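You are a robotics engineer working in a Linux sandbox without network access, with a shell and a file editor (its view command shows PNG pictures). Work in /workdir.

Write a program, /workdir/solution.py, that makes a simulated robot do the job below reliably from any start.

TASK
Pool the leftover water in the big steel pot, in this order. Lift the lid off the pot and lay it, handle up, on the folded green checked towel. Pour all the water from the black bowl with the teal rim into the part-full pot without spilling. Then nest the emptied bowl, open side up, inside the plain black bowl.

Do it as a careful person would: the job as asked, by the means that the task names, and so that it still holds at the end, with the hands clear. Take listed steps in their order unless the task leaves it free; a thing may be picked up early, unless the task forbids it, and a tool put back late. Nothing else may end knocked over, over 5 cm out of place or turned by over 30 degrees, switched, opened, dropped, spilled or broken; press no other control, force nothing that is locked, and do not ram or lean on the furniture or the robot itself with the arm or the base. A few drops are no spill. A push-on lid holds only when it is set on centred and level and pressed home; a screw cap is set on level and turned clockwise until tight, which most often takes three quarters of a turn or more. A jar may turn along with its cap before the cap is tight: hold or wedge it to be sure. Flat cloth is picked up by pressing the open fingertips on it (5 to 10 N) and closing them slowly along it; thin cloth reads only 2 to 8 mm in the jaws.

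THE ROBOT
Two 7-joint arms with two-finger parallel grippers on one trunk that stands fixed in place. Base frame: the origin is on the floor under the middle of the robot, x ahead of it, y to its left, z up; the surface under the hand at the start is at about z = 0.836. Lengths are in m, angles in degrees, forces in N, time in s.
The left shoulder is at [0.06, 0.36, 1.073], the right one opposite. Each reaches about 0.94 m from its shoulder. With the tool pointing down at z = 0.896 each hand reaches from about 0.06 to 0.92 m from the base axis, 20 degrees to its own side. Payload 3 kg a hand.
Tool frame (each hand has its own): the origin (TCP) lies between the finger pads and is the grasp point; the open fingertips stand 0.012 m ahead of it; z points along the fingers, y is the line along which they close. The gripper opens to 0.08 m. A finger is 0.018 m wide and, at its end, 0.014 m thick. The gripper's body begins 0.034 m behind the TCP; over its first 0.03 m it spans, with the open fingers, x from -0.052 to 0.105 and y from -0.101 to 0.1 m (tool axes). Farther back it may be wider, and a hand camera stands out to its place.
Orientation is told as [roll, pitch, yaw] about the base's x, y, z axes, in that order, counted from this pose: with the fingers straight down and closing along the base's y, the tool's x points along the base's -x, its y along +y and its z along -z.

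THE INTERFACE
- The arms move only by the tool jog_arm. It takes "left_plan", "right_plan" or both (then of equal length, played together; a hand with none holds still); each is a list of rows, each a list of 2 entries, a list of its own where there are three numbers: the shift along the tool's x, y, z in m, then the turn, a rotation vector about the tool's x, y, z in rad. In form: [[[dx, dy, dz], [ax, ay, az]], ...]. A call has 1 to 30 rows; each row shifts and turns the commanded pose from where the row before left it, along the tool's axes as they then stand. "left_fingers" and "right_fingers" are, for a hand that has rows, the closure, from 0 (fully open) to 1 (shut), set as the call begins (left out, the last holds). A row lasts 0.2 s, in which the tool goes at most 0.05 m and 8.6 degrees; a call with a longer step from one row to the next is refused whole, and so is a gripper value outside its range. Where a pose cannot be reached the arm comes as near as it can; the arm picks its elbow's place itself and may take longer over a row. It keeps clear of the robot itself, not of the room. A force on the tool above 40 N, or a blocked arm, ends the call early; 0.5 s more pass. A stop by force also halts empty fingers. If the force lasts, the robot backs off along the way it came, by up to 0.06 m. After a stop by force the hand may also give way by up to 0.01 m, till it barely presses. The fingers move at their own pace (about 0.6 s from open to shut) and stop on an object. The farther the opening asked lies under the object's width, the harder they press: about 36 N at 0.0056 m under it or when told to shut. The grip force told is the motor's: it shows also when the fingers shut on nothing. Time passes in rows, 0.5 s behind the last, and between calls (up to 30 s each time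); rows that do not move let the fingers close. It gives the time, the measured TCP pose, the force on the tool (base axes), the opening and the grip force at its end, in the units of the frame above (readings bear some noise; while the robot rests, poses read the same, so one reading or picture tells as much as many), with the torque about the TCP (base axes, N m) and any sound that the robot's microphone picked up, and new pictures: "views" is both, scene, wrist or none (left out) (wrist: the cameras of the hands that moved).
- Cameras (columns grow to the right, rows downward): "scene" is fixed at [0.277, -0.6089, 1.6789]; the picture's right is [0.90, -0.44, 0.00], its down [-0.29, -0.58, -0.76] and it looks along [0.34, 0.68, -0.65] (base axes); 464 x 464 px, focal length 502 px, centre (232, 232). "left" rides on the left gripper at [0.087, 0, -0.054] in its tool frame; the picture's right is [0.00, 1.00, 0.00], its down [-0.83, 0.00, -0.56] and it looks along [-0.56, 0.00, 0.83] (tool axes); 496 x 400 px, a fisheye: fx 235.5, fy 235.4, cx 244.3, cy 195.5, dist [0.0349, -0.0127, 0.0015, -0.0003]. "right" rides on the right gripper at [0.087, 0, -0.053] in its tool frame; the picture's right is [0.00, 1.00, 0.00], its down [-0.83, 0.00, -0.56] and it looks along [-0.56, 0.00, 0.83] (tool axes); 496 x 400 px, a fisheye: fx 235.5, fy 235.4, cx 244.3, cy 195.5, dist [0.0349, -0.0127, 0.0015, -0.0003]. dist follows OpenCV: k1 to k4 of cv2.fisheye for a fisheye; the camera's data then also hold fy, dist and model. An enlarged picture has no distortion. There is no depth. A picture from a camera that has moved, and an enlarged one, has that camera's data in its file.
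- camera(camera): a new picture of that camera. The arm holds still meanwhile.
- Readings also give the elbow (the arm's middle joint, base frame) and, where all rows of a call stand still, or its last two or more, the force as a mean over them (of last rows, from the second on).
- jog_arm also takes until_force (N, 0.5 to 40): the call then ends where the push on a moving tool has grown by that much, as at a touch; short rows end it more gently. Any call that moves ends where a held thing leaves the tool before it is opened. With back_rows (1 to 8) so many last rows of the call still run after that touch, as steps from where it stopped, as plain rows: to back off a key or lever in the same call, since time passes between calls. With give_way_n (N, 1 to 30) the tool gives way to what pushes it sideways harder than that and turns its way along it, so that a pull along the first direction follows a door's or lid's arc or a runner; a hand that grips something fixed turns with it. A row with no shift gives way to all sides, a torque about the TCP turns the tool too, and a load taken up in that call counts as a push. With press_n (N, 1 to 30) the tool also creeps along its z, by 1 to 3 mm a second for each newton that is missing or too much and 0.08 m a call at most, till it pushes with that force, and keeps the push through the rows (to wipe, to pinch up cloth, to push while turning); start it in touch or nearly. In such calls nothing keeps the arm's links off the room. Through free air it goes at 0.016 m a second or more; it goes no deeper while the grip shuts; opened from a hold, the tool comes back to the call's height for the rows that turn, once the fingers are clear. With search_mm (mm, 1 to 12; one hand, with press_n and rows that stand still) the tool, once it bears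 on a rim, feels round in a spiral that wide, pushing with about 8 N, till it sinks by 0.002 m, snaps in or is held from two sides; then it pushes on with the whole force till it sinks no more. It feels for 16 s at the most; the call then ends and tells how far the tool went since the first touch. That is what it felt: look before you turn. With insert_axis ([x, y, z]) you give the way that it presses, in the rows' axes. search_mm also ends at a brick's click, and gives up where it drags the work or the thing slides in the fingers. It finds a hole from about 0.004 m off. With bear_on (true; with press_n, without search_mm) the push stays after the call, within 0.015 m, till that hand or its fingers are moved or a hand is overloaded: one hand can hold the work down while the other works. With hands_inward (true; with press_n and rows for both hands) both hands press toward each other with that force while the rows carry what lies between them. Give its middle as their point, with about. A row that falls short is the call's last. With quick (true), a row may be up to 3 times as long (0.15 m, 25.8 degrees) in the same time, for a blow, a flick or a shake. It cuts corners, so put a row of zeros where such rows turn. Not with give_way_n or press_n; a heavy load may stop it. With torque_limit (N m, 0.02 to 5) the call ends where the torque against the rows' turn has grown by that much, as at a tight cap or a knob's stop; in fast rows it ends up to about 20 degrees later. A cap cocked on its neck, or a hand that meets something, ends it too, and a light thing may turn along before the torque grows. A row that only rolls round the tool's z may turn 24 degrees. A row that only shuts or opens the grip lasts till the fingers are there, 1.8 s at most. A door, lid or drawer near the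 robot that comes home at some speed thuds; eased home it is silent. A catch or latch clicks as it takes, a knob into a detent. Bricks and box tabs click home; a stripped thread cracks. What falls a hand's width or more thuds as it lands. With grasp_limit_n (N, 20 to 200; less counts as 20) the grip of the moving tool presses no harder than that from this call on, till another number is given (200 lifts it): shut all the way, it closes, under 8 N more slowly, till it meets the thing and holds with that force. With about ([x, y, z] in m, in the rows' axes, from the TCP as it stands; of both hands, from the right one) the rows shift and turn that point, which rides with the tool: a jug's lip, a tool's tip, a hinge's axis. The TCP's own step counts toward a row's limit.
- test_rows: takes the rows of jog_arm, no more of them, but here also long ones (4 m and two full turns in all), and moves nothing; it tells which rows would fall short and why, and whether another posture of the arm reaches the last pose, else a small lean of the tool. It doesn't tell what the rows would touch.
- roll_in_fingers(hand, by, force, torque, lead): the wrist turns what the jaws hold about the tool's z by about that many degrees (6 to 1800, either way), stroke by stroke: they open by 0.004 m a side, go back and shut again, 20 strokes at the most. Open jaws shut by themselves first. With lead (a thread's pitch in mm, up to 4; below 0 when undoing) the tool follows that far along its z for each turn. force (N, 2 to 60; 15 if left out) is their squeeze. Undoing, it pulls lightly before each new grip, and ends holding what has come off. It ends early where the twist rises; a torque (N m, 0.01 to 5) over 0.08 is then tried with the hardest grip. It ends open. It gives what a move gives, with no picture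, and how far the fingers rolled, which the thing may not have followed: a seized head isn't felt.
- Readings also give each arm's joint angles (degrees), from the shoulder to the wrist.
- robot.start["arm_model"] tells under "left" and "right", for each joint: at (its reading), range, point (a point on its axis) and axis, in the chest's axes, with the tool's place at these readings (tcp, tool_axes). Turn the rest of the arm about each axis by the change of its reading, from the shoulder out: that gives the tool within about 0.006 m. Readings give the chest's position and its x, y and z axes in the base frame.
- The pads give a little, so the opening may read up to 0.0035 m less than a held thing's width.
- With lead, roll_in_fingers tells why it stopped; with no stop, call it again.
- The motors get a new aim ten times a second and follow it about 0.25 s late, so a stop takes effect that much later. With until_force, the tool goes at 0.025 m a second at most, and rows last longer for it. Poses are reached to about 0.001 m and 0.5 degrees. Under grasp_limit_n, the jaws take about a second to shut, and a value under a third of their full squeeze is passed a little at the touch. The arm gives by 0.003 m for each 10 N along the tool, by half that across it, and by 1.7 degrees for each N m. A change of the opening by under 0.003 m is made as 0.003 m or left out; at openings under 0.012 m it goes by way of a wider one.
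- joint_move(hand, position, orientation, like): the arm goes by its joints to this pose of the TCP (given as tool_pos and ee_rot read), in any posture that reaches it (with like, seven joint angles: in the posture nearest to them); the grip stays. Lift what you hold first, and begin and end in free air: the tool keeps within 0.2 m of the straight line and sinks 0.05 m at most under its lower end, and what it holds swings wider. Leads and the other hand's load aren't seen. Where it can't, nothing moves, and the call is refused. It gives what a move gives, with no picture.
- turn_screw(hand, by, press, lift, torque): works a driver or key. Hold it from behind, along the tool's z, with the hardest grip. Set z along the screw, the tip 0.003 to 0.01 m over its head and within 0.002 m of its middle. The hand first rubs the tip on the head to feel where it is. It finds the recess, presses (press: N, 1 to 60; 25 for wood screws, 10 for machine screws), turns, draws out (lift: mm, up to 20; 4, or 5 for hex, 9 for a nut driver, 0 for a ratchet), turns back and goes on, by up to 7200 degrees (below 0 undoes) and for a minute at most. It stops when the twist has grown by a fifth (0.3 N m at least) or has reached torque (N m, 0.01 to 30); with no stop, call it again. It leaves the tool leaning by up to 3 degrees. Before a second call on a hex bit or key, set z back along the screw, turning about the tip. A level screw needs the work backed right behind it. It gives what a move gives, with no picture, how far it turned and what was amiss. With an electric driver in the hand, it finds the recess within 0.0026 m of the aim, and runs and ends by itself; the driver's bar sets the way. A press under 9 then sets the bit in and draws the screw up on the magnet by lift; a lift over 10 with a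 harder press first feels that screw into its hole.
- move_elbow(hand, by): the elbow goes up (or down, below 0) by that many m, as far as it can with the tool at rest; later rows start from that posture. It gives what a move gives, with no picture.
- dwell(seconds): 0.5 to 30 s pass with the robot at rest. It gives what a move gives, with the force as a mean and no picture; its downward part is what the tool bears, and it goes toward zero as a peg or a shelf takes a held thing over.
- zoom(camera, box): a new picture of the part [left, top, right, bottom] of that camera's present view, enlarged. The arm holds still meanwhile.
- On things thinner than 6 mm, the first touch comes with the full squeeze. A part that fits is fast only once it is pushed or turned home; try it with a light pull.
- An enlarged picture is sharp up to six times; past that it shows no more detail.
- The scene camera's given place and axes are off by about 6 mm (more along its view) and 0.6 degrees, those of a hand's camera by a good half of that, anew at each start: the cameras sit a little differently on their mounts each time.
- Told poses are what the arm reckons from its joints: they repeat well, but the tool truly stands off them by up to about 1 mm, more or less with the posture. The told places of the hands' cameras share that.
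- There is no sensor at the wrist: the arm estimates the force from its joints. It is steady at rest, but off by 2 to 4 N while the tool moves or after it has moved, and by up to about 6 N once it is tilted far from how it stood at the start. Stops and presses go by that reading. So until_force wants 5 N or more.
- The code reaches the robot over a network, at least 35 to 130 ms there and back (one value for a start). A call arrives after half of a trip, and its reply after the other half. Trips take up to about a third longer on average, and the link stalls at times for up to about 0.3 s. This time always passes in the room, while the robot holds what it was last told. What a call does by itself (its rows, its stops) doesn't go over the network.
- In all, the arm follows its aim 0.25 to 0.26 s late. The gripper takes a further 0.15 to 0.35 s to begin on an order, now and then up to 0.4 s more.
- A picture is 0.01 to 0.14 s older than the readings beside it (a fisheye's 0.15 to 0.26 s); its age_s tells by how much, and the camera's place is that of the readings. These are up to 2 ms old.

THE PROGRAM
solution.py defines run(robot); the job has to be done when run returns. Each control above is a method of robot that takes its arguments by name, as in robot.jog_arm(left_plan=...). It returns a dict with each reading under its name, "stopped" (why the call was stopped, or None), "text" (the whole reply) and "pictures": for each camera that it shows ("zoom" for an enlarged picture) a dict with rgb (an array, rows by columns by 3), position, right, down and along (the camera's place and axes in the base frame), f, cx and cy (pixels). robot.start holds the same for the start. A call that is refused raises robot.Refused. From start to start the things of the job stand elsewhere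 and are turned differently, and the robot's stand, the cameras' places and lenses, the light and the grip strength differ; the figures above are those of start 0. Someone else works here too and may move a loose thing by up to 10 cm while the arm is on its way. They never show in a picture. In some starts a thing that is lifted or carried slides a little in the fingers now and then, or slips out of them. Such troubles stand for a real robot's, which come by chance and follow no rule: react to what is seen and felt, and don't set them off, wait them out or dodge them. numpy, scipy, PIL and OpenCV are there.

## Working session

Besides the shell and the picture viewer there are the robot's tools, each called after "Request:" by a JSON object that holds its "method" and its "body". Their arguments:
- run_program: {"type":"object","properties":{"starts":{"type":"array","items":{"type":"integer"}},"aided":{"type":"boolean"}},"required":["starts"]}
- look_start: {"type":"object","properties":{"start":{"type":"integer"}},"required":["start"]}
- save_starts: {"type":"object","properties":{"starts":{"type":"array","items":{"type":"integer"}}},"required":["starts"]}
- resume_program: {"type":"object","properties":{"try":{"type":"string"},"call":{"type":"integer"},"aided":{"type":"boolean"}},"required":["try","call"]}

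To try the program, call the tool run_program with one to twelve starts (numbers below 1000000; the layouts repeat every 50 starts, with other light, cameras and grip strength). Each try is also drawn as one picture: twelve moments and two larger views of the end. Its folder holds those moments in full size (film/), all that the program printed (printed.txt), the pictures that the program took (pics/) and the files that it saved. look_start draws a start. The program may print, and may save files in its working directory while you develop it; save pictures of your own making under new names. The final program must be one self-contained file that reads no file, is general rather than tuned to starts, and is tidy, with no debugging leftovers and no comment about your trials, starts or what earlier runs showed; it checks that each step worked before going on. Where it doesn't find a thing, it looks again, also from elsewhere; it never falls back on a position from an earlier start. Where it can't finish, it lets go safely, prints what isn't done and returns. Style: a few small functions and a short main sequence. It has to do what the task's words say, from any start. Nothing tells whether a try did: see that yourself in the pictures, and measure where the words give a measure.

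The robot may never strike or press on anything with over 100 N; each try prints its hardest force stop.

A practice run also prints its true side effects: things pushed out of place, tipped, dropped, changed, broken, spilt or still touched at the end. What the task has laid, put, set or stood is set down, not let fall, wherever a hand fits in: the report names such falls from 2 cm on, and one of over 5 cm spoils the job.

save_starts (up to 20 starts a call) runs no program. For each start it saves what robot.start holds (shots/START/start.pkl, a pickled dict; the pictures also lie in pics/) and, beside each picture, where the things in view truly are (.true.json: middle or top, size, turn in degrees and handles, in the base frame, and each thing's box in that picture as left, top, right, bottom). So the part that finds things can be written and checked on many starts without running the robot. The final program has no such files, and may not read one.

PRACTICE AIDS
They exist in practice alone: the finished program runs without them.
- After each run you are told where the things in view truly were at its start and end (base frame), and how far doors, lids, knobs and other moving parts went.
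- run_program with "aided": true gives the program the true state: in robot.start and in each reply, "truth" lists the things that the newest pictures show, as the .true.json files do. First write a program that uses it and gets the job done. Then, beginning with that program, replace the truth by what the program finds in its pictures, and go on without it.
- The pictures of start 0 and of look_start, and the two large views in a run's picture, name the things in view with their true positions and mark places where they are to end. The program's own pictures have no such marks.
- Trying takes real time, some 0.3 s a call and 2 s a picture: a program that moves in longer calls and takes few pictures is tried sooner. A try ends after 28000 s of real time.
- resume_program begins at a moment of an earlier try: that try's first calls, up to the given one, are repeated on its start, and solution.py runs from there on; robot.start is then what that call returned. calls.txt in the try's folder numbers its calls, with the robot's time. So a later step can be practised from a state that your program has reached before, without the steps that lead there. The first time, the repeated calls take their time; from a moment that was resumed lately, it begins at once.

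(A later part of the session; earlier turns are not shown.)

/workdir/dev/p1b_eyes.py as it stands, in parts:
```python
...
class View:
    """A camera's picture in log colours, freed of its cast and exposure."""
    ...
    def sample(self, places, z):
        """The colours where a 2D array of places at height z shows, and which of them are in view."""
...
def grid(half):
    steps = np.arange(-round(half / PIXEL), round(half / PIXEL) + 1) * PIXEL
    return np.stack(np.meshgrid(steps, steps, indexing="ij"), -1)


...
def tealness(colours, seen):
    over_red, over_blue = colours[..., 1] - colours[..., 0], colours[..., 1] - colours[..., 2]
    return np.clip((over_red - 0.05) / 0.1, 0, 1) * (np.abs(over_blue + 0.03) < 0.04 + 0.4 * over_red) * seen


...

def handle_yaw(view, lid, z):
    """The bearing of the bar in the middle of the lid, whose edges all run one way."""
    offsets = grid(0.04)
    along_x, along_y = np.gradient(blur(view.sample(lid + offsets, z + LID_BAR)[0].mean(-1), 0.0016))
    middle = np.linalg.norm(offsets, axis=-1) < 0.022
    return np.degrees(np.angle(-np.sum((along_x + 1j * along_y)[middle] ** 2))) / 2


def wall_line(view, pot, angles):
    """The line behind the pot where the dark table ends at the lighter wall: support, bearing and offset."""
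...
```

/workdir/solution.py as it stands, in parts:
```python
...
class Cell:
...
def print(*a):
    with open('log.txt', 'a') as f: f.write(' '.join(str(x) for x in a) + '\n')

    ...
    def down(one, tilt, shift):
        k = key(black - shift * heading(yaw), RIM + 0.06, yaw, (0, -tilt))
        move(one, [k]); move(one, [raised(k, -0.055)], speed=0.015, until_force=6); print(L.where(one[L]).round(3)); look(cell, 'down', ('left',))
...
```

View /workdir/dev/t.png

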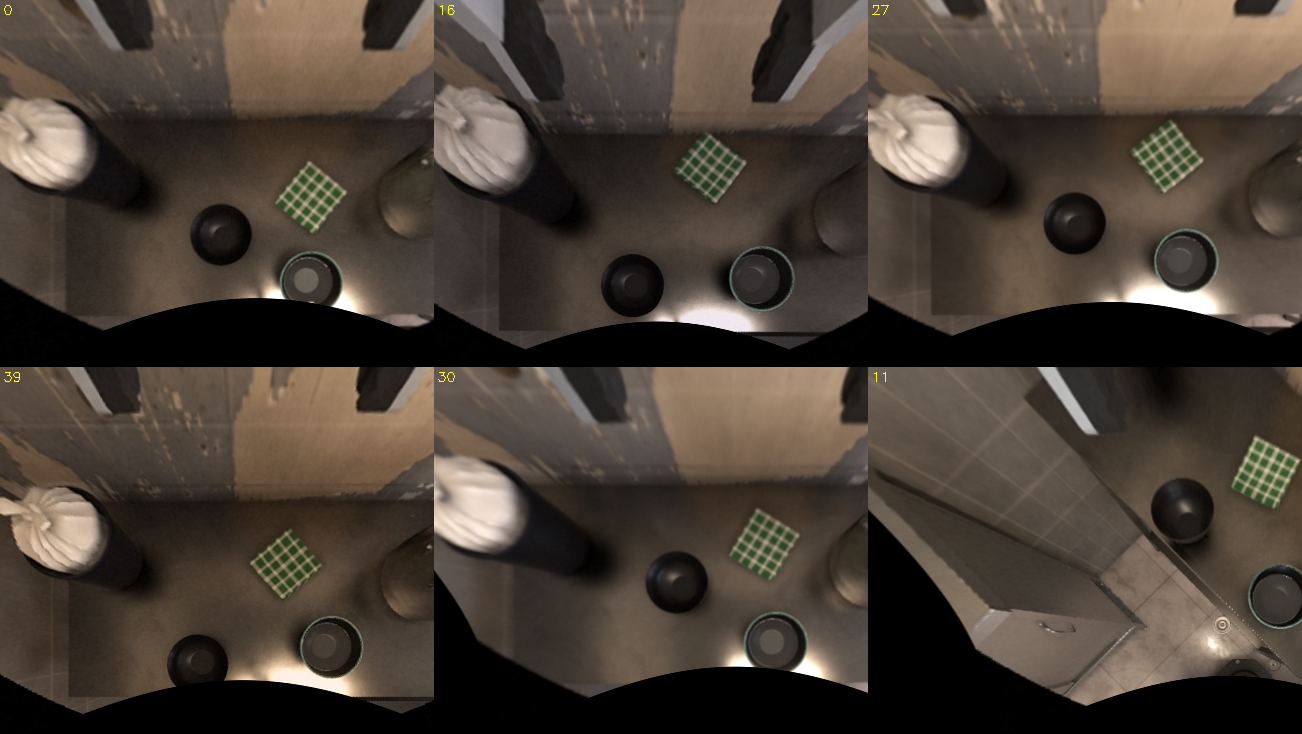

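```bash
cd /workdir; mkdir -p dev/old; cp dev/p1_head.py dev/p1b_eyes.py dev/p2_arm.py dev/p3_plan.py dev/old/; mkdir -p src
cat > src/1_head.py <<'E'
"""Lay the pot's lid on the towel, pour the teal-rimmed bowl into the pot, nest it in the black bowl.

Lengths are in metres and angles in degrees, in the robot's base frame. A "key" is a pose written as
[x, y, z, yaw, tilt_x, tilt_y]. A "grip" is the tool's pose in the frame of what the keys move, and a
"hold" is {arm: grip} for the arms that move it.
"""
import itertools

import cv2
import numpy as np
from scipy.optimize import least_squares
from scipy.spatial.transform import Rotation, Slerp

TABLE = 0.836
BOWL_R, BOWL_H = 0.083, 0.065
LID_R, LID_SKIN, LID_BAR = 0.131, 0.008, 0.030     # radius; heights of its edge and handle bar over its foot
POT_R, POT_EARS_R, POT_RIM, POT_TOP = 0.128, 0.165, TABLE + 0.173, TABLE + 0.211
TOWEL_SIDE, TOWEL_TOP = 0.16, TABLE + 0.017
RIM = TABLE + BOWL_H
LID_CARRY, BOWL_CARRY = POT_TOP + 0.03, POT_TOP + 0.025 + BOWL_H
YAWS = np.arange(-180, 180, 15)


class Failed(Exception):
    """A step cannot be finished as it was begun."""


# ---------------------------------------------------------------- poses

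def heading(angle):
    return np.array([np.cos(np.radians(angle)), np.sin(np.radians(angle))])


def bearing(vector):
    return np.degrees(np.arctan2(vector[..., 1], vector[..., 0]))


def wrap(angle):
    return (angle + 180) % 360 - 180


def apart(a, b):
    return np.linalg.norm(a[..., :2] - b[..., :2], axis=-1)


def key(xy, z, yaw, tilt=(0, 0)):
    return np.array([*xy[:2], z, yaw, *tilt], float)


def raised(pose, by):
    return pose + [0, 0, by, 0, 0, 0]


def between(start, end, count):
    """Evenly spaced keys, turning the short way round."""
    return np.linspace(start, key(end, end[2], start[3] + wrap(end[3] - start[3]), end[4:]), count)


def matrix(keys):
    """4x4 poses of keys: tilted about a level axis, then turned about the vertical."""
    flat = np.reshape(keys, (-1, 6))
    tilt = Rotation.from_rotvec(np.pad(flat[:, 4:], ((0, 0), (0, 1))), degrees=True)
    poses = np.tile(np.eye(4), (len(flat), 1, 1))
    poses[:, :3, :3] = (Rotation.from_euler("z", flat[:, 3:4], degrees=True) * tilt).as_matrix()
    poses[:, :3, 3] = flat[:, :3]
    return poses.reshape(np.shape(keys)[:-1] + (4, 4))


def as_key(pose):
    up = pose[2, :3]
    axis = np.array([up[1], -up[0], 0])
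    tilt = axis / (np.linalg.norm(axis) + 1e-12) * np.degrees(np.arccos(np.clip(up[2], -1, 1)))
    level = pose[:3, :3] @ Rotation.from_rotvec(-tilt, degrees=True).as_matrix()
    return np.array([*pose[:3, 3], bearing(level[:, 0]), *tilt[:2]])


def rigid(shift, turn=(0, 0, 0)):
    pose = np.eye(4)
    pose[:3, :3], pose[:3, 3] = Rotation.from_rotvec(turn).as_matrix(), shift
    return pose


def difference(a, b):
    """The shift and the rotation vector (radians) that lead from pose a to pose b, in a's axes."""
    step = np.linalg.inv(a) @ b
    return step[..., :3, 3], Rotation.from_matrix(step[..., :3, :3]).as_rotvec()


FREE = np.diag([-1.0, 1.0, -1.0, 1.0])                       # an empty hand, fingers straight down
LOOKOUT = matrix(key((0.02, 0), 0.42, 0, (0, 20))) @ FREE    # the hand's camera high over a place


def lid_grip(tilt):
    """Tool in the lid's frame (origin under its foot, x along the handle), leaning by `tilt`."""
    return matrix(key((0, 0), LID_BAR - 0.004, 0, tilt)) @ FREE


def rim_grip(flip, side=0, lean=25, radius=0.0705, depth=0.025):
    """Tool in the bowl's frame (origin amid its rim), astride the wall at bearing `side`; flip is 90 or -90."""
    return matrix(key(radius * heading(side), -depth, side, (0, lean))) @ matrix(key((0, 0), 0, flip)) @ FREE


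def helper_grip(flip):
    return rim_grip(flip, side=180, lean=35, radius=0.0755, depth=0.015)


def shallow_grip(flip):
    return rim_grip(flip, lean=21, radius=0.0775, depth=0.011)


def backed(hold, by=0.06):
    """The same hold with the tools drawn back along their fingers."""
    return {arm: grip @ rigid([0, 0, -by]) for arm, grip in hold.items()}

E
cp dev/p1b_eyes.py src/2_eyes.py
python3 - <<'E'
p='/workdir/src/2_eyes.py'; s=open(p).read()
s=s.replace('''def handle_yaw(view, lid, z):''','''def rim_pose(view, guess):
    """The key of the teal rim near a guess, from a circle fitted to the rays that show teal; None if unseen."""
    places = guess[:2] + grid(0.12)
    teal = places[tealness(*view.sample(places, guess[2])) > 0.5]
    if len(teal) < 100:
        return None
    eye = np.array(view.camera["position"])
    rays = np.c_[teal, np.full(len(teal), guess[2])] - eye

    def misses(fit):
        _, _, normal, centre = matrix(key(fit, fit[2], guess[3], 100 * fit[3:]))[:3].T
        hits = eye + rays * ((centre - eye) @ normal / (rays @ normal))[:, None]
        return np.linalg.norm(hits + 0.004 * normal - centre, axis=1) - (BOWL_R - 0.0025)

    fit = least_squares(misses, [*guess[:3], 0, 0], loss="cauchy", f_scale=0.003).x
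    return key(fit, fit[2] + 0.004, guess[3], 100 * fit[3:])


def handle_yaw(view, lid, z):''')
s=s.replace("hits + 0.004 * normal - centre","hits - centre")
s=s.replace("view.sample(lid + offsets","view.sample(lid[:2] + offsets")
open(p,'w').write(s)
E
cat > src/3_arm.py <<'E'


# ---------------------------------------------------------------- arms

# Balls (x, y, z, radius) that cover the fingers, the hand, its camera and the wrist, in the tool's frame.
HAND_BALLS = np.array(
    [(x, y, z, 0.012) for x in (-0.022, 0.022) for y in (-0.09, -0.045, 0, 0.045, 0.09) for z in (-0.045, -0.09)]
    + [(0, -0.027, 0, 0.008), (0, 0.027, 0, 0.008), (0.09, 0, -0.06, 0.028), (-0.03, 0, -0.07, 0.03)]
    + [(0, 0, -0.14, 0.055), (0, 0, -0.2, 0.06), (0, 0, -0.25, 0.06)])


class Arm:
    """One arm: its readings, the pose it was last told, and its kinematics for planning."""

    def __init__(self, cell, side):
        self.cell, self.side = cell, side
        model, chest = cell.readings["arm_model"][side], cell.readings["chest position"]
        self.at, self.range, self.axes = (np.array(model[name]) for name in ("at", "range", "axis"))
        self.points, self.tcp = np.add(model["point"], chest), np.add(model["tcp"], chest)
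        self.tool_axes = np.array(model["tool_axes"]).T
        self.shoulder = self.points[0]
        self.outward = np.sign(self.shoulder[1])
        self.aim = self.tool()

    def reading(self, name):
        return np.array(self.cell.readings[f"{self.side}_{name}"])

    def tool(self):
        turn = Rotation.from_euler("xyz", self.reading("ee_rot"), degrees=True)
        return rigid(self.reading("tool_pos"), turn.as_rotvec()) @ FREE

    def where(self, grip=FREE):
        return as_key(self.aim @ np.linalg.inv(grip))

    def is_at(self, pose):
        shift, turn = difference(pose, self.tool())
        return np.linalg.norm(shift) < 0.008 and np.linalg.norm(turn) < 0.06

    def grips(self):
        return 0.0012 < self.reading("width") < 0.012 and self.reading("grip_force") > 5

    def reckon(self, rows, trust):
        """Carries the told pose on by the rows, then draws it toward the measured one."""
        for shift, turn in rows:
            self.aim = self.aim @ rigid(shift, turn)
        trust = trust if self.is_at(self.aim) else 1
        self.aim = self.aim @ rigid(*trust * np.array(difference(self.aim, self.tool())))

    def chain(self, joints):
        """Joint axes, joint places and tool poses for many sets of joint angles."""
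        turn, shift = np.tile(np.eye(3), (len(joints), 1, 1)), np.zeros((len(joints), 3))
        axes, points = [], []
        for axis, point, angle in zip(self.axes, self.points, (joints - self.at).T):
            axes.append(turn @ axis)
            points.append(turn @ point + shift)
            turn = turn @ Rotation.from_rotvec(np.outer(angle, axis), degrees=True).as_matrix()
            shift = points[-1] - turn @ point
        tools = np.tile(np.eye(4), (len(joints), 1, 1))
        tools[:, :3, :3], tools[:, :3, 3] = turn @ self.tool_axes, turn @ self.tcp + shift
        return np.stack(axes, 1), np.stack(points, 1), tools

    def solve(self, joints, goals, rounds):
        """Damped least-squares inverse kinematics; gives the joints and how far the tools stay off."""
        middle, half = self.range.mean(1), np.ptp(self.range, axis=1) / 2
        for _ in range(rounds):
            axes, points, tools = self.chain(joints)
            twist = Rotation.from_matrix(goals[:, :3, :3] @ tools[:, :3, :3].transpose(0, 2, 1)).as_rotvec()
            miss = np.hstack([goals[:, :3, 3] - tools[:, :3, 3], 0.3 * twist])
            jacobian = np.concatenate([np.cross(axes, tools[:, None, :3, 3] - points), 0.3 * axes], 2)
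            ease = -0.15 * ((joints - middle) / half) ** 5 - 0.15 * np.radians(joints) * [0, 0, 1, 0, 0, 0, 0]
            rest = miss - np.einsum("nj,njk->nk", ease, jacobian)
            pull = np.linalg.solve(jacobian.transpose(0, 2, 1) @ jacobian + 2e-4 * np.eye(6), rest[..., None])
            step = np.degrees(ease + (jacobian @ pull)[..., 0])
            step *= 20 / np.maximum(np.abs(step).max(1, keepdims=True), 20)
            joints = np.clip(joints + step, *self.range.T)
        return joints, np.linalg.norm(miss, axis=1)

    def natural(self, tools):
        """The joints, elbow up, for tools that point roughly down."""
        swing = bearing(tools[:, :3, 3] - self.shoulder)
        joints = np.tile([0.0, 0, 0, 110, 0, 70, 0], (len(tools), 1))
        joints[:, 0] = -self.outward * swing
        middle = self.range[6].mean()
        joints[:, 6] = middle + wrap(self.outward * (bearing(-tools[:, :3, 0]) - swing) - middle)
        return self.solve(joints, tools, 20)[0]

    def follow(self, tools, from_here):
        """For ways (n, steps, 4, 4): the joints along them, and a rating of their margins (1 is ample)."""
        joints = np.tile(self.reading("joint angles"), (len(tools), 1)) if from_here else self.natural(tools[:, 0])
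        course, rating = [], 2.0
        for goals in tools.transpose(1, 0, 2, 3):
            joints, miss = self.solve(joints, goals, 6)
            margin = np.minimum(joints - self.range[:, 0], self.range[:, 1] - joints).min(1)
            stretch, fold = joints[:, 3] - 30, joints[:, 5]
            rating = np.minimum(rating, np.min([margin / 20, stretch / 20, fold / 20, 2.5 - miss / 0.002], axis=0))
            course.append(joints)
        return np.stack(course, 1), rating

    def balls(self, joints):
        """Centres and radii of balls that cover the hand, wrist, forearm and elbow."""
        _, points, tools = self.chain(joints)
        hand = np.einsum("nij,bj->nbi", tools[:, :3, :3], HAND_BALLS[:, :3]) + tools[:, None, :3, 3]
        share = np.linspace(0, 1, 5)[:, None]
        forearm = points[:, None, 3] * share + points[:, None, 5] * (1 - share)
        return np.concatenate([hand, forearm], 1), np.r_[HAND_BALLS[:, 3], 0.09, 0.085, 0.07, 0.07, 0.08]


class Cell:
    """The robot, and what is known of the things round it."""

    SHAPES = {"pot": [(POT_EARS_R, POT_TOP)], "teal bowl": [(BOWL_R, RIM)], "black bowl": [(BOWL_R, RIM)],
              "lid": [(LID_R, TOWEL_TOP + 0.012), (0.05, TOWEL_TOP + 0.034)]}     # upright cylinders: radius, top

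    def __init__(self, robot):
        self.robot, self.readings = robot, dict(robot.start)
        self.arms = [Arm(self, "left"), Arm(self, "right")]
        self.places = {}                  # the lid has a place of its own once it is off the pot
        self.wall = (heading(0), 2.0)     # its normal and offset
        self.handle = 0                   # bearing of the lid's handle
        self.hold, self.rest = {}, None   # what grips the thing in hand, and a key where that can be put down

    def call(self, name, **arguments):
        reply = getattr(self.robot, name)(**arguments)
        self.readings.update(reply)
        return reply

    def other(self, arm):
        return self.arms[arm is self.arms[0]]

    def room(self, centres, radii, skip):
        """The least gap between balls and the table, the wall, the trunk and the things not skipped."""
        posts = [(self.places[name], *shape) for name, shapes in self.SHAPES.items() for shape in shapes
                 if name in self.places and name not in skip]
        posts += [(arm.shoulder, 0.11, arm.shoulder[2]) for arm in self.arms] + [(np.array([-0.16, 0]), 0.04, 2)]
        gaps = [centres[..., 2] - TABLE, self.wall[1] - centres[..., :2] @ self.wall[0]]
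        for place, radius, top in posts:
            out, over = apart(centres, place) - radius, centres[..., 2] - top
            gaps.append(np.hypot(np.maximum(out, 0), np.maximum(over, 0)) + np.minimum(np.maximum(out, over), 0))
        return (np.min(gaps, axis=0) - radii).min(-1)


def rate(hold, ways, skip=(), from_here=False):
    """Rates ways (n, steps, 6) by joint margins and room (1 is ample, under 0 will not do); of good ways,
    those that take less turning of the joints to get to rate a little higher."""
    ways = np.array(ways)
    rating, turning, bodies = np.full(len(ways), 2.0), 0, []
    for arm, grip in hold.items():
        course, margin = arm.follow(matrix(ways) @ grip, from_here)
        centres, radii = arm.balls(course.reshape(-1, 7))
        room = arm.cell.room(centres, radii, skip).reshape(len(ways), -1).min(1)
        rating = np.min([rating, margin, room / 0.02], axis=0)
        turning += np.linalg.norm(course[:, 0] - arm.reading("joint angles"), axis=1) / len(hold)
        bodies.append(centres)
    if from_here and len(hold) == 1:
        idle = arm.cell.other(arm)
        bodies.append(idle.balls(idle.reading("joint angles")[None])[0])
    if len(bodies) == 2:
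        big = radii > 0.04
        gaps = np.linalg.norm(bodies[0][:, big, None] - bodies[1][:, None, big], axis=-1) - radii[big] - radii[big, None]
        rating = np.minimum(rating, gaps.reshape(len(ways), -1).min(1) / 0.02)
    return np.minimum(rating, 0.9 + 0.1 * rating) - turning / 1500


def best(hold, ways, skip=(), cost=0, from_here=False):
    merits = rate(hold, ways, skip, from_here) - cost
    return merits.max(), ways[np.argmax(merits)]


# ---------------------------------------------------------------- moving

def jog(arms, rows, closure=None, **options):
    """Plays one list of rows for each arm; gives why the call stopped, or None."""
    for arm, plan in zip(arms, rows):
        options[f"{arm.side}_plan"] = np.asarray(plan).tolist()
        if closure is not None:
            options[f"{arm.side}_fingers"] = closure
    stopped = arms[0].cell.call("jog_arm", **options)["stopped"]
    for arm, plan in zip(arms, rows):
        arm.reckon(plan, 1 if stopped else 0.25 if len(arms) == 1 and closure is None else 0)
    return stopped


def set_jaws(arms, width):
    jog(list(arms), np.zeros((len(arms), 1, 2, 3)), 1 - width / 0.08)


def glide(tracks, speed=0.2, spin=35.0, **options):
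    """Moves tools along tracks {arm: poses} in smooth strokes of that top pace; gives why it stopped, or None."""
    steps = [np.linalg.norm(difference(poses[:-1], poses[1:]), axis=-1) for poses in tracks.values()]
    times = np.max([np.maximum(length / speed, np.degrees(angle) / spin) for length, angle in steps], axis=0)
    clock = np.r_[0, np.cumsum(times + 1e-9)]
    strokes = int(np.ceil(clock[-1] / 3.95))
    share = np.linspace(0, 1, max(2, int(np.ceil(7.5 * clock[-1] / strokes))) + 1)
    for stroke in range(strokes):
        moments = np.minimum((stroke + share ** 2 * (3 - 2 * share)) / strokes, 1) * clock[-1]
        rows = []
        for poses in tracks.values():
            turns = Slerp(clock, Rotation.from_matrix(poses[:, :3, :3]))(moments)
            places = np.stack([np.interp(moments, clock, column) for column in poses[:, :3, 3].T], 1)
            back = turns[:-1].inv()
            rows.append(np.stack([back.apply(np.diff(places, axis=0)), (back * turns[1:]).as_rotvec()], 1))
        stopped = jog(list(tracks), rows, **options)
        if stopped:
            return stopped
    return None


def move(hold, keys, **options):
    """Moves a hold through the keys. It may end short of the last one only at a touch that was asked for."""
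    tracks = {}
    for arm, grip in hold.items():
        corners = [arm.where(grip), *keys]
        tracks[arm] = matrix(np.vstack([between(a, b, 12) for a, b in zip(corners, corners[1:])])) @ grip
    stopped = glide(tracks, **options)
    if not all(arm.grips() for arm in hold if arm in arm.cell.hold):
        raise Failed("what was held has left the fingers")
    if stopped and "until_force" in options:
        return
    if stopped or not all(arm.is_at(poses[-1]) for arm, poses in tracks.items()):
        raise Failed(stopped or "an arm did not get where it was sent")


def travel(hold, goal, **options):
    """Takes one hand to a key through free air, by the best of a few detours and either way round."""
    (arm, grip), = hold.items()
    start, ways, costs = arm.where(grip), [], []
    for turns, rise, draw in itertools.product((-360, 0, 360), (0, 0.1), (0, 0.25)):
        end = key(goal, goal[2], start[3] + wrap(goal[3] - start[3]) + turns, goal[4:])
        middle = raised((start + end) / 2, rise)
        middle[:2] += draw * (arm.shoulder - middle[:3])[:2]
        ways.append(np.vstack([np.linspace(start, middle, 9)[1:], np.linspace(middle, end, 9)[1:]]))
        costs.append(abs(end[3] - start[3]) / 900 + 2 * rise + draw)
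    move(hold, best(hold, ways, cost=np.array(costs), from_here=True)[1], **options)


def park(arm):
    """Takes an empty hand out of the way, facing the pot."""
    place = arm.shoulder[:2] + 0.36 * heading(30 * arm.outward)
    travel({arm: FREE}, key(place, 1.3, bearing(arm.cell.places.get("pot", np.array([0.6, 0])) - place)))
E
cat > src/4_find.py <<'E'


# ---------------------------------------------------------------- finding

# For each thing: how a view is scored for it, at what height, and the least score that counts.
LOOKS = {"pot": (score_lid, POT_RIM, 0.22), "lid": (score_lid, TOWEL_TOP, 0.32),
         "towel": (score_towel, TOWEL_TOP, 0.45), "teal bowl": (score_teal, RIM, 0.24),
         "black bowl": (score_black, RIM, 0.33)}
STANDPOINTS = np.array([(0.42, 0.4), (0.42, 0.05), (0.42, -0.25), (0.62, 0.25), (0.42, 0.62)])


def look(arm):
    """A picture from the hand's camera, taken once the arm is at rest."""
    return View(arm.cell.call("camera", camera=arm.side)["pictures"][arm.side])


def notice(cell, name, views, anywhere=False):
    """Looks for a thing round its last place, or anywhere; notes where it is, and tells whether it showed."""
    score, z, least = LOOKS[name]
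    near, reach = (np.array([0.55, 0.1]), 0.6) if anywhere else (cell.places[name], 0.13)
    merit, place, _, view = max(((*locate(score, view, near, reach, z), view) for view in views), key=lambda fit: fit[0])
    if merit >= least:
        cell.places[name] = place
        if score is score_lid and (name == "lid" or "lid" not in cell.places):
            cell.handle = handle_yaw(view, place, z)
    return merit >= least


def find(arm, name):
    """Looks at a thing again from where the arm is, and gives how far it is from its last place."""
    last = arm.cell.places[name]
    if not notice(arm.cell, name, [look(arm)]):
        raise Failed(f"the {name} is not to be seen where it was")
    return apart(arm.cell.places[name], last)


def find_wall(cell, views):
    if notice(cell, "pot", views, anywhere=True):
        _, angle, offset = max(wall_line(view, cell.places["pot"], np.arange(-75, 76)) for view in views)
        cell.wall = (heading(angle), offset)


def survey(cell):
    """Looks over the table from one standpoint after another until every thing has been found."""
    left, right = cell.arms
    views = [look(left), look(right)]
    find_wall(cell, views)
    park(right)
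    for count, place in enumerate(STANDPOINTS, 1):
        hold = {left: LOOKOUT}
        travel(hold, best(hold, [[key(place, TABLE, yaw)] for yaw in YAWS])[1][0])
        views.append(look(left))
        if count == 1:
            continue
        cell.places.pop("lid", None)
        missing = {name for name in LOOKS if not notice(cell, name, views, anywhere=True)} - {"lid"}
        if not missing:
            break
    unseen = missing - set(cell.places)
    if unseen:
        raise Failed("not found: " + ", ".join(unseen))
    find_wall(cell, views)
E
cat > src/5_plan.py <<'E'


# ---------------------------------------------------------------- planning

def column(xy, low, high, yaw):
    return np.linspace(key(xy, low, yaw), key(xy, high, yaw), 4)


def clearance(cell, places, skip):
    """How far places are from the wall and from the outlines of the things not skipped."""
    gaps = [apart(places, cell.places[name]) - shapes[0][0] for name, shapes in cell.SHAPES.items()
            if name in cell.places and name != skip]
    return np.min([cell.wall[1] - places @ cell.wall[0], *gaps], axis=0)


def lid_spot(cell):
    """The place nearest the towel's middle where the lid, which is wider, touches nothing else."""
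    spots = cell.places["towel"] + grid(0.06).reshape(-1, 2)
    lacking = np.maximum(LID_R + 0.012 - clearance(cell, spots, "lid"), 0)
    return spots[np.argmin(apart(spots, cell.places["towel"]) + 10 * lacking)]


def plan_lid(cell, name):
    """The hold for the lid, the key to take it at and the key to lay it at."""
    takes = [column(cell.places[name], LOOKS[name][1], LID_CARRY + 0.06, cell.handle + flip) for flip in (0, 180)]
    lays = [column(lid_spot(cell), TOWEL_TOP, LID_CARRY, yaw) for yaw in YAWS]
    plans = []
    for arm, tilt in itertools.product(cell.arms, [(0, 0), (0, 15), (0, -15), (0, -30), (15, 0), (-15, 0)]):
        hold = {arm: lid_grip(tilt)}
        (taken, take), (laid, lay) = best(hold, takes, [name]), best(hold, lays, ["lid"])
        plans.append((min(taken, laid) - np.hypot(*tilt) / 40, hold, take[0], lay[0]))
    return max(plans, key=lambda plan: plan[0])[1:]


def pour_ways(pot):
    """Ways that tip the bowl about its lip, which stays over the pot's middle and sinks toward it."""
    return np.array([[key(pot - heading(yaw + side) * BOWL_R * heading(tilt)[0],
                          BOWL_CARRY - 0.045 * min(tilt / 60, 1) + BOWL_R * heading(tilt)[1],
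                          yaw, tilt * heading(side + 90)) for tilt in np.linspace(0, 90, 7)]
                     for yaw in YAWS for side in range(90, 271, 30)])


def rate_pours(hold, pours):
    """As rate, preferring to pour straight away from the hand."""
    return rate(hold, pours) - 0.1 * np.abs(pours[:, -1, 4]) / 90


def plan_carry(cell, main, spots):
    """The merit, both hands' flips and the way for lifting the bowl at one of the spots and taking it to the pot."""
    pours = pour_ways(cell.places["pot"])
    lifts = np.array([column(spot, RIM, BOWL_CARRY, yaw) for spot in spots for yaw in YAWS])
    plans = []
    for flip in (-90, 90):
        poured = rate_pours({main: rim_grip(flip)}, pours)
        for helper_flip in (-90, 90):
            hold = {main: rim_grip(flip), cell.other(main): helper_grip(helper_flip)}
            ends = np.minimum(poured, rate(hold, pours[:, :1]))
            starts = np.minimum(rate(hold, lifts, ["teal bowl"]), rate(backed(hold), lifts[:, :1], ["teal bowl"]))
            starts -= apart(lifts[:, 0], cell.places["teal bowl"])
            pairs = list(itertools.product(np.argsort(-starts)[:8], np.argsort(-ends)[:8]))
            ways = [np.vstack([lifts[a], between(lifts[a, -1], pours[b, 0], 6)[1:]]) for a, b in pairs]
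            for (a, b), way, merit in zip(pairs, ways, rate(hold, ways, ["teal bowl"])):
                merit = min(merit, starts[a], ends[b]) + 0.05 * (starts[a] + ends[b]) - abs(way[-1, 3] - way[0, 3]) / 2000
                plans.append((merit, flip, helper_flip, way))
    return max(plans, key=lambda plan: plan[0])


def open_spots(cell):
    """Places among the things, and so on the table, to which the teal bowl can be slid in a straight line."""
    teal, shares = cell.places["teal bowl"], np.arange(0, 0.71, 0.1)
    spots = np.array([teal + a * (cell.places["black bowl"] - teal) + b * (cell.places["towel"] - teal)
                      for a in shares for b in shares if a + b <= 1])
    gaps = clearance(cell, teal + np.linspace(0, 1, 6)[:, None, None] * (spots - teal), "teal bowl") - BOWL_R
    return spots[(gaps >= np.minimum(gaps[0], 0.03)).all(0)]


def plan_nest(cell, hold):
    """The yaw at which to bring the bowl down into the black one, the hand rather on the robot's side."""
    (arm, _), = hold.items()
    black = cell.places["black bowl"]
    ways = [np.linspace(key(black, RIM + 0.02, yaw, NEST_TILT), key(black, BOWL_CARRY, yaw), 4) for yaw in YAWS]
    beyond = np.maximum(heading(YAWS - bearing(black - arm.shoulder[:2]))[0], 0)
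    return best(hold, ways, ["black bowl"], 0.2 * beyond)[1][0, 3]
E
cat > src/6_steps.py <<'E'


# ---------------------------------------------------------------- handling

def close_on(hold, pose):
    """From just before a thing at that key, moves the open fingers round it and grips it."""
    (arm, grip), = hold.items()
    move(hold, [pose], speed=0.04, until_force=9)
    if not arm.is_at(matrix(pose) @ grip):
        raise Failed("the fingers met something on their way")
    set_jaws(hold, 0)
    if not arm.grips():
        raise Failed("the fingers shut on nothing")
    arm.cell.hold[arm] = grip


def take(hold, name, pose):
    """Comes down on a thing that is expected at that key, looking again on the way, and grips it."""
    (arm, _), = hold.items()
    cell = arm.cell
    travel(backed(hold), key(pose, BOWL_CARRY - 0.04, pose[3]))
    set_jaws(hold, 0.04)
    for _ in range(2):
        if find(arm, name) > 0.03:
            raise Failed(f"the {name} has been moved")
        yaw = pose[3] if name == "teal bowl" else pose[3] + wrap(2 * (cell.handle - pose[3])) / 2
        pose = key(cell.places[name], pose[2], yaw, pose[4:])
        move(backed(hold), [pose], speed=0.12)
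    close_on(hold, pose)
    cell.rest = pose
    if name != "pot":
        del cell.places[name]


def lower(hold, pose):
    """Brings what is held down to that key, or until it is borne."""
    move(hold, [raised(pose, 0.025)], speed=0.12)
    move(hold, [raised(pose, -0.005)], speed=0.02, until_force=6)


def release(hold, width):
    """Opens the jaws and draws the fingers straight back."""
    set_jaws(hold, width)
    for arm, grip in hold.items():
        del arm.cell.hold[arm]
        move(backed({arm: grip}, 0.07), [arm.where(grip)], speed=0.05)


def clear_hands(cell):
    """Puts down what is still held where it can rest, and parks both hands."""
    hold = cell.hold = {arm: grip for arm, grip in cell.hold.items() if arm.grips()}
    if hold:
        arm, grip = next(iter(hold.items()))
        here = arm.where(grip)
        if apart(here, cell.rest) > 0.02:
            move(hold, [key(here, BOWL_CARRY, here[3]), key(cell.rest, BOWL_CARRY, cell.rest[3])], speed=0.07, spin=15)
        lower(hold, cell.rest)
        release(dict(hold), 0.03)
    for arm in cell.arms:
        here = arm.where()
        if here[2] < BOWL_CARRY:
            move({arm: FREE}, [key(here, BOWL_CARRY, here[3], here[4:])])
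        park(arm)


# ---------------------------------------------------------------- the job

def lay_lid(cell):
    name = "lid" if "lid" in cell.places else "pot"
    hold, taken, laid = plan_lid(cell, name)
    (arm, grip), = hold.items()
    park(cell.other(arm))
    take(hold, name, taken)
    move(hold, [key(cell.rest, LID_CARRY, cell.rest[3])], speed=0.05)
    laid = key(lid_spot(cell), TOWEL_TOP, laid[3])
    travel(hold, key(laid, LID_CARRY, laid[3]), speed=0.14)
    cell.rest = laid
    lower(hold, laid)
    release(hold, 0.04)
    cell.places["lid"] = laid[:2]
    move(hold, [key(laid, BOWL_CARRY + 0.05, laid[3])])
    find(arm, "lid")


def pour_water(cell):
    main = min(cell.arms, key=lambda arm: apart(arm.shoulder, cell.places["black bowl"]))
    helper = cell.other(main)
    park(helper)
    teal = cell.places["teal bowl"]
    merit, flip, helper_flip, way = plan_carry(cell, main, [teal])
    if merit < 0.55:
        merit, flip, helper_flip, way = plan_carry(cell, main, open_spots(cell))
    hold, helping = {main: rim_grip(flip)}, {helper: helper_grip(helper_flip)}
    slides = [np.vstack([column(teal, BOWL_CARRY, RIM, yaw), between(key(teal, RIM, yaw), way[0], 6)]) for yaw in YAWS]
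    slide = best(hold, slides, ["teal bowl"], np.abs(wrap(YAWS - way[0, 3])) / 200)[1]
    take(hold, "teal bowl", slide[3])
    if apart(way[0], teal) > 0.01 or wrap(slide[0, 3] - way[0, 3]):
        move(hold, [raised(cell.rest, 0.003), raised(way[0], 0.003), way[0]], speed=0.06, spin=20)
        cell.rest = way[0]
    travel(backed(helping), key(cell.rest, BOWL_CARRY - 0.04, cell.rest[3]))
    set_jaws(helping, 0.04)
    move(backed(helping), [cell.rest], speed=0.12)
    close_on(helping, cell.rest)
    move(cell.hold, [key(cell.rest, BOWL_CARRY, cell.rest[3])], speed=0.06)
    move(cell.hold, [way[-1]], speed=0.07, spin=15)
    release(helping, 0.03)
    park(helper)
    find(helper, "pot")
    pours, here = pour_ways(cell.places["pot"]), main.where(hold[main])
    pour = pours[np.argmax(rate_pours(hold, pours) - apart(pours[:, 0], here))]
    move(hold, pour[:1], speed=0.05, spin=15)
    move(hold, pour[1:], spin=24)
    cell.call("dwell", seconds=2)
    move(hold, pour[-2::-1])
    cell.flip = flip


def nest_bowl(cell):
    hold = dict(cell.hold)
    (arm, grip), = hold.items()
    for _ in range(3):
        yaw = plan_nest(cell, hold)
        travel(hold, key(cell.places["black bowl"], BOWL_CARRY, yaw))
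        if find(arm, "black bowl") < 0.02:
            break
    black = cell.places["black bowl"]
    lower(hold, key(black - 0.003 * heading(yaw), RIM + 0.022, yaw, NEST_TILT))
    cell.rest = key(black, RIM + 0.022, yaw)
    set_jaws(hold, 0.012)
    del cell.hold[arm]
    move(backed(hold, 0.01), [arm.where(grip)], speed=0.02)
    set_jaws(hold, 0)
    hold = {arm: shallow_grip(cell.flip)}
    cell.hold.update(hold)
    move(hold, [raised(arm.where(hold[arm]), 0.012), key(black, RIM + 0.035, yaw)], speed=0.03)
    move(hold, [key(black, RIM + 0.017, yaw)], speed=0.015, until_force=6)
    release(hold, 0.012)
    move(hold, [key(black, RIM + 0.15, yaw)])
    rim = rim_pose(look(arm), key(black, RIM + 0.008, yaw))


def persist(cell, step):
    """Does a step; if it fails, frees the hands, looks round afresh and tries again."""
    for _ in range(3):
        try:
            return step(cell)
        except Failed as trouble:
            print(f"{step.__name__}: {trouble}; trying again")
            clear_hands(cell)
            survey(cell)
    return step(cell)


def run(robot):
    cell = Cell(robot)
    steps = [lay_lid, pour_water, nest_bowl]
    try:
        survey(cell)
        while steps:
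            persist(cell, steps[0])
            del steps[0]
    except (Failed, robot.Refused) as trouble:
        print(f"Not done: {', '.join(step.__name__ for step in steps)} ({trouble})")
    clear_hands(cell)
E
sed -i 's/^YAWS = .*/NEST_TILT = (0, -13)\nYAWS = np.arange(-180, 180, 15)/' src/1_head.py
cat > src/hooks.py <<'E'


# ================= dev hooks
import time as _time
_t0 = _time.time()
def log(*a):
    with open('log.txt', 'a') as f: f.write(' '.join(str(x) for x in a) + '\n')
np.set_printoptions(precision=3, suppress=True, linewidth=200)
TRUE = {}
def _absorb(truth):
    bowls = []
    for o in truth or []:
        n = o['name']
        if n == 'black bowl': TRUE['blacktop'] = np.array(o['top'])
    for o in truth or []:
        n = o['name']
        if 'centre' not in o: continue
        if n == 'pot lid': TRUE['lid'] = o
        elif n == 'stock pot': TRUE['pot'] = o
        elif n == 'folded tea towel': TRUE['towel'] = o
        elif n == 'plastic bowl':
            isb = 'blacktop' in TRUE and np.linalg.norm(np.array(o['centre']) - TRUE['blacktop'] - [0, 0, 0.029]) < 0.005
            TRUE['black bowl' if isb else 'teal bowl'] = o
def _txt(n):
    o = TRUE.get(n)
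    return f"{n.split()[0]} {o['centre']} t{o['tilt']}" if o else ''
_call = Cell.call
def call(self, name, **a):
    r = _call(self, name, **a); self.n = getattr(self, 'n', 0) + 1
    if self.n == 1: _absorb(self.robot.start.get('truth'))
    _absorb(r.get('truth'))
    notes = [l[:150] for l in r['text'].split('\n') if 'sound' in l or 'short' in l]
    if r['stopped'] or notes: log('   !', self.n, name, (r['stopped'] or '')[:150], notes)
    return r
Cell.call = call
def _state(arm):
    r = arm.cell.readings; h = arm.side
    return f"{h[0]} p{np.array(r[h+'_tool_pos'])} F{r[h+'_force']} w{r[h+'_width']} q{np.round(r[h+'_joint angles']).astype(int).tolist()}"
_locate = locate
_fits = []
def locate(*a, **k):
    r = _locate(*a, **k); _fits.append(r); return r
_notice = notice
def notice(cell, name, views, *a, **k):
    del _fits[:]; ok = _notice(cell, name, views, *a, **k)
    o = TRUE.get('lid' if name == 'pot' and 'lid' not in cell.places else name)
    b = max(_fits, key=lambda f: f[0]); e = np.round(1000 * (b[1] - o['centre'][:2])) if o else ''
    log('  see', cell.n, name, bool(ok), np.round([f[0] for f in _fits], 2), b[1], 'rise %.3f' % b[2], 'err', e, 'handle %.0f/%s' % (cell.handle, o and o['yaw']) if name in ('pot', 'lid') else '')
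    return ok
_rim = rim_pose
def rim_pose(view, guess):
    r = _rim(view, guess); log('  rim', r, 'guess', guess, _txt('teal bowl'), _txt('black bowl')); return r
def _wrap(name, show):
    f = globals()[name]
    def g(*a, **k):
        t = _time.time()
        try: r = f(*a, **k)
        except Failed as e:
            log('FAILED in', name, e); raise
        show(r, _time.time() - t, *a, **k); return r
    g.__name__ = name; globals()[name] = g
def _hs(tag):
    def show(r, t, hold, *a, **k):
        for arm in hold: log(tag, arm.cell.n, _state(arm))
    return show
for _n in ('close_on', 'lower', 'release'): _wrap(_n, _hs(_n))
_wrap('plan_lid', lambda r, t, *a: log('plan_lid', [x.side for x in r[0]], as_key(list(r[0].values())[0] @ FREE)[4:], r[1], r[2], '%.1fs' % t))
_wrap('plan_carry', lambda r, t, *a: log('plan_carry %.2f' % r[0], r[1:3], r[3][0], r[3][-1], '%.1fs' % t))
_wrap('plan_nest', lambda r, t, *a: log('plan_nest', r))
_wrap('survey', lambda r, t, cell: log('survey', cell.n, 'wall %.0f %.3f' % (bearing(cell.wall[0]), cell.wall[1] - cell.wall[0] @ cell.places['pot']), '%.0fs' % t))
for _n in ('lay_lid', 'pour_water', 'nest_bowl'):
    _wrap(_n, lambda r, t, cell, n=_n: log('DONE', n, cell.n, 'clock', cell.readings['clock'], '%.0fs' % t, *map(_txt, ('lid', 'towel', 'teal bowl', 'black bowl'))))
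_best = best
def best(hold, ways, skip=(), cost=0, from_here=False):
    r = _best(hold, ways, skip, cost, from_here)
    if from_here and r[0] < 0.3: log('  poor travel %.2f' % r[0], r[1][0], r[1][7], r[1][-1])
    return r
E
cat > mk.sh <<'E'
cd /workdir; cat src/[1-6]_*.py > solution.py; cp solution.py clean.py
[ "$1" = dev ] && cat src/hooks.py $2 >> solution.py
python3 -m py_compile solution.py && wc -l solution.py
E
bash mk.sh dev; grep -n "age_s" runs/021_start1/pics/*_left.json | head -3; cat runs/021_start1/pics/$(ls runs/021_start1/pics | grep left.json | tail -1) | tr -d ' \n' | cut -c1-600
```

```text
906 solution.py
runs/021_start1/pics/087_left.json:1:{"position": [0.3964, 0.4141, 0.9676], "right": [0.9776, 0.0036, -0.2104], "down": [0.121, -0.8276, 0.5481], "along": [-0.1722, -0.5613, -0.8096], "f": 235.5, "cx": 244.3, "cy": 195.5, "fy": 235.4, "dist": [0.0349, -0.0127, 0.0015, -0.0003], "model": "fisheye", "age_s": 0.234}
runs/021_start1/pics/090_left.json:1:{"position": [0.3955, 0.414, 0.9673], "right": [0.9776, 0.0035, -0.2107], "down": [0.1212, -0.8278, 0.5479], "along": [-0.1724, -0.561, -0.8096], "f": 235.5, "cx": 244.3, "cy": 195.5, "fy": 235.4, "dist": [0.0349, -0.0127, 0.0015, -0.0003], "model": "fisheye", "age_s": 0.23}
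runs/021_start1/pics/092_left.json:1:{"position": [0.3978, 0.4143, 0.9771], "right": [0.9776, 0.0031, -0.2104], "down": [0.1207, -0.8275, 0.5483], "along": [-0.1724, -0.5614, -0.8094], "f": 235.5, "cx": 244.3, "cy": 195.5, "fy": 235.4, "dist": [0.0349, -0.0127, 0.0015, -0.0003], "model": "fisheye", "age_s": 0.239}
{"position":[0.4266,0.4155,1.1586],"right":[0.9346,0.0016,-0.3558],"down":[0.2026,-0.8245,0.5284],"along":[-0.2925,-0.5659,-0.7708],"f":235.5,"cx":244.3,"cy":195.5,"fy":235.4,"dist":[0.0349,-0.0127,0.0015,-0.0003],"model":"fisheye","age_s":0.249}
```

Request:
{"method": "run_program", "body": {"starts": [0,5], "aided": true}}

```text
start 0: the program ran to its end; ended at 196 s after 65 calls; force stops 0; side effects: none; picture: runs/022_start0/film.png
truly, at the start (base frame, m): pot lid middle [0.612, -0.068, 1.026], turned -130.0 degrees; folded tea towel middle [0.613, 0.269, 0.844], turned 51.0 degrees; plastic bowl middle [0.363, 0.285, 0.869], turned 5.0 degrees; stock pot middle [0.612, -0.068, 0.942], turned -82.0 degrees; black bowl top [0.493, 0.526, 0.84], turned -26.0 degrees
truly, at the end (base frame, m): pot lid middle [0.616, 0.273, 0.87], turned 0.0 degrees; plastic bowl middle [0.361, 0.283, 0.869], turned 9.0 degrees; stock pot middle [0.612, -0.068, 0.942], turned -82.0 degrees; black bowl top [0.493, 0.526, 0.84], turned -26.0 degrees
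pour_water: the pot is not to be seen where it was; trying again
Not done: pour_water, nest_bowl (an arm did not get where it was sent)

start 5: the program crashed; ended at 123 s after 37 calls; force stops 0; side effects: none; picture: runs/022_start5/film.png
truly, at the start (base frame, m): pot lid middle [0.562, -0.218, 1.026], turned -130.0 degrees; folded tea towel middle [0.595, 0.162, 0.844], turned 48.0 degrees; plastic bowl middle [0.281, -0.097, 0.869], turned -95.0 degrees; stock pot middle [0.562, -0.218, 0.942], turned -82.0 degrees; black bowl top [0.297, 0.228, 0.84], turned -37.0 degrees
truly, at the end (base frame, m): pot lid middle [0.594, 0.171, 0.87], turned -60.0 degrees; plastic bowl middle [0.281, -0.097, 0.869], turned -95.0 degrees; stock pot middle [0.562, -0.218, 0.942], turned -82.0 degrees; black bowl top [0.297, 0.228, 0.84], turned -37.0 degrees
lay_lid: an arm did not get where it was sent; trying again
Not done: lay_lid, pour_water, nest_bowl (an arm did not get where it was sent)
Traceback (most recent call last):
  File "solution.py", line 829, in run
    clear_hands(cell)
    ~~~~~~~~~~~^^^^^^
  File "solution.py", line 728, in clear_hands
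    park(arm)
    ~~~~^^^^^
  File "solution.py", line 520, in park
    travel({arm: FREE}, key(place, 1.3, bearing(arm.cell.places.get("pot", np.array([0.6, 0])) - place)))
    ~~~~~~^^^^^^^^^^^^^^^^^^^^^^^^^^^^^^^^^^^^^^^^^^^^^^^^^^^^^^^^^^^^^^^^^^^^^^^^^^^^^^^^^^^^^^^^^^^^^^^
  File "solution.py", line 514, in travel
    move(hold, best(hold, ways, cost=np.array(costs), from_here=True)[1], **options)
    ~~~~^^^^^^^^^^^^^^^^^^^^^^^^^^^^^^^^^^^^^^^^^^^^^^^^^^^^^^^^^^^^^^^^^^^^^^^^^^^^
  File "solution.py", line 501, in move
    raise Failed(stopped or "an arm did not get where it was sent")
<run_path>.Failed: an arm did not get where it was sent
```

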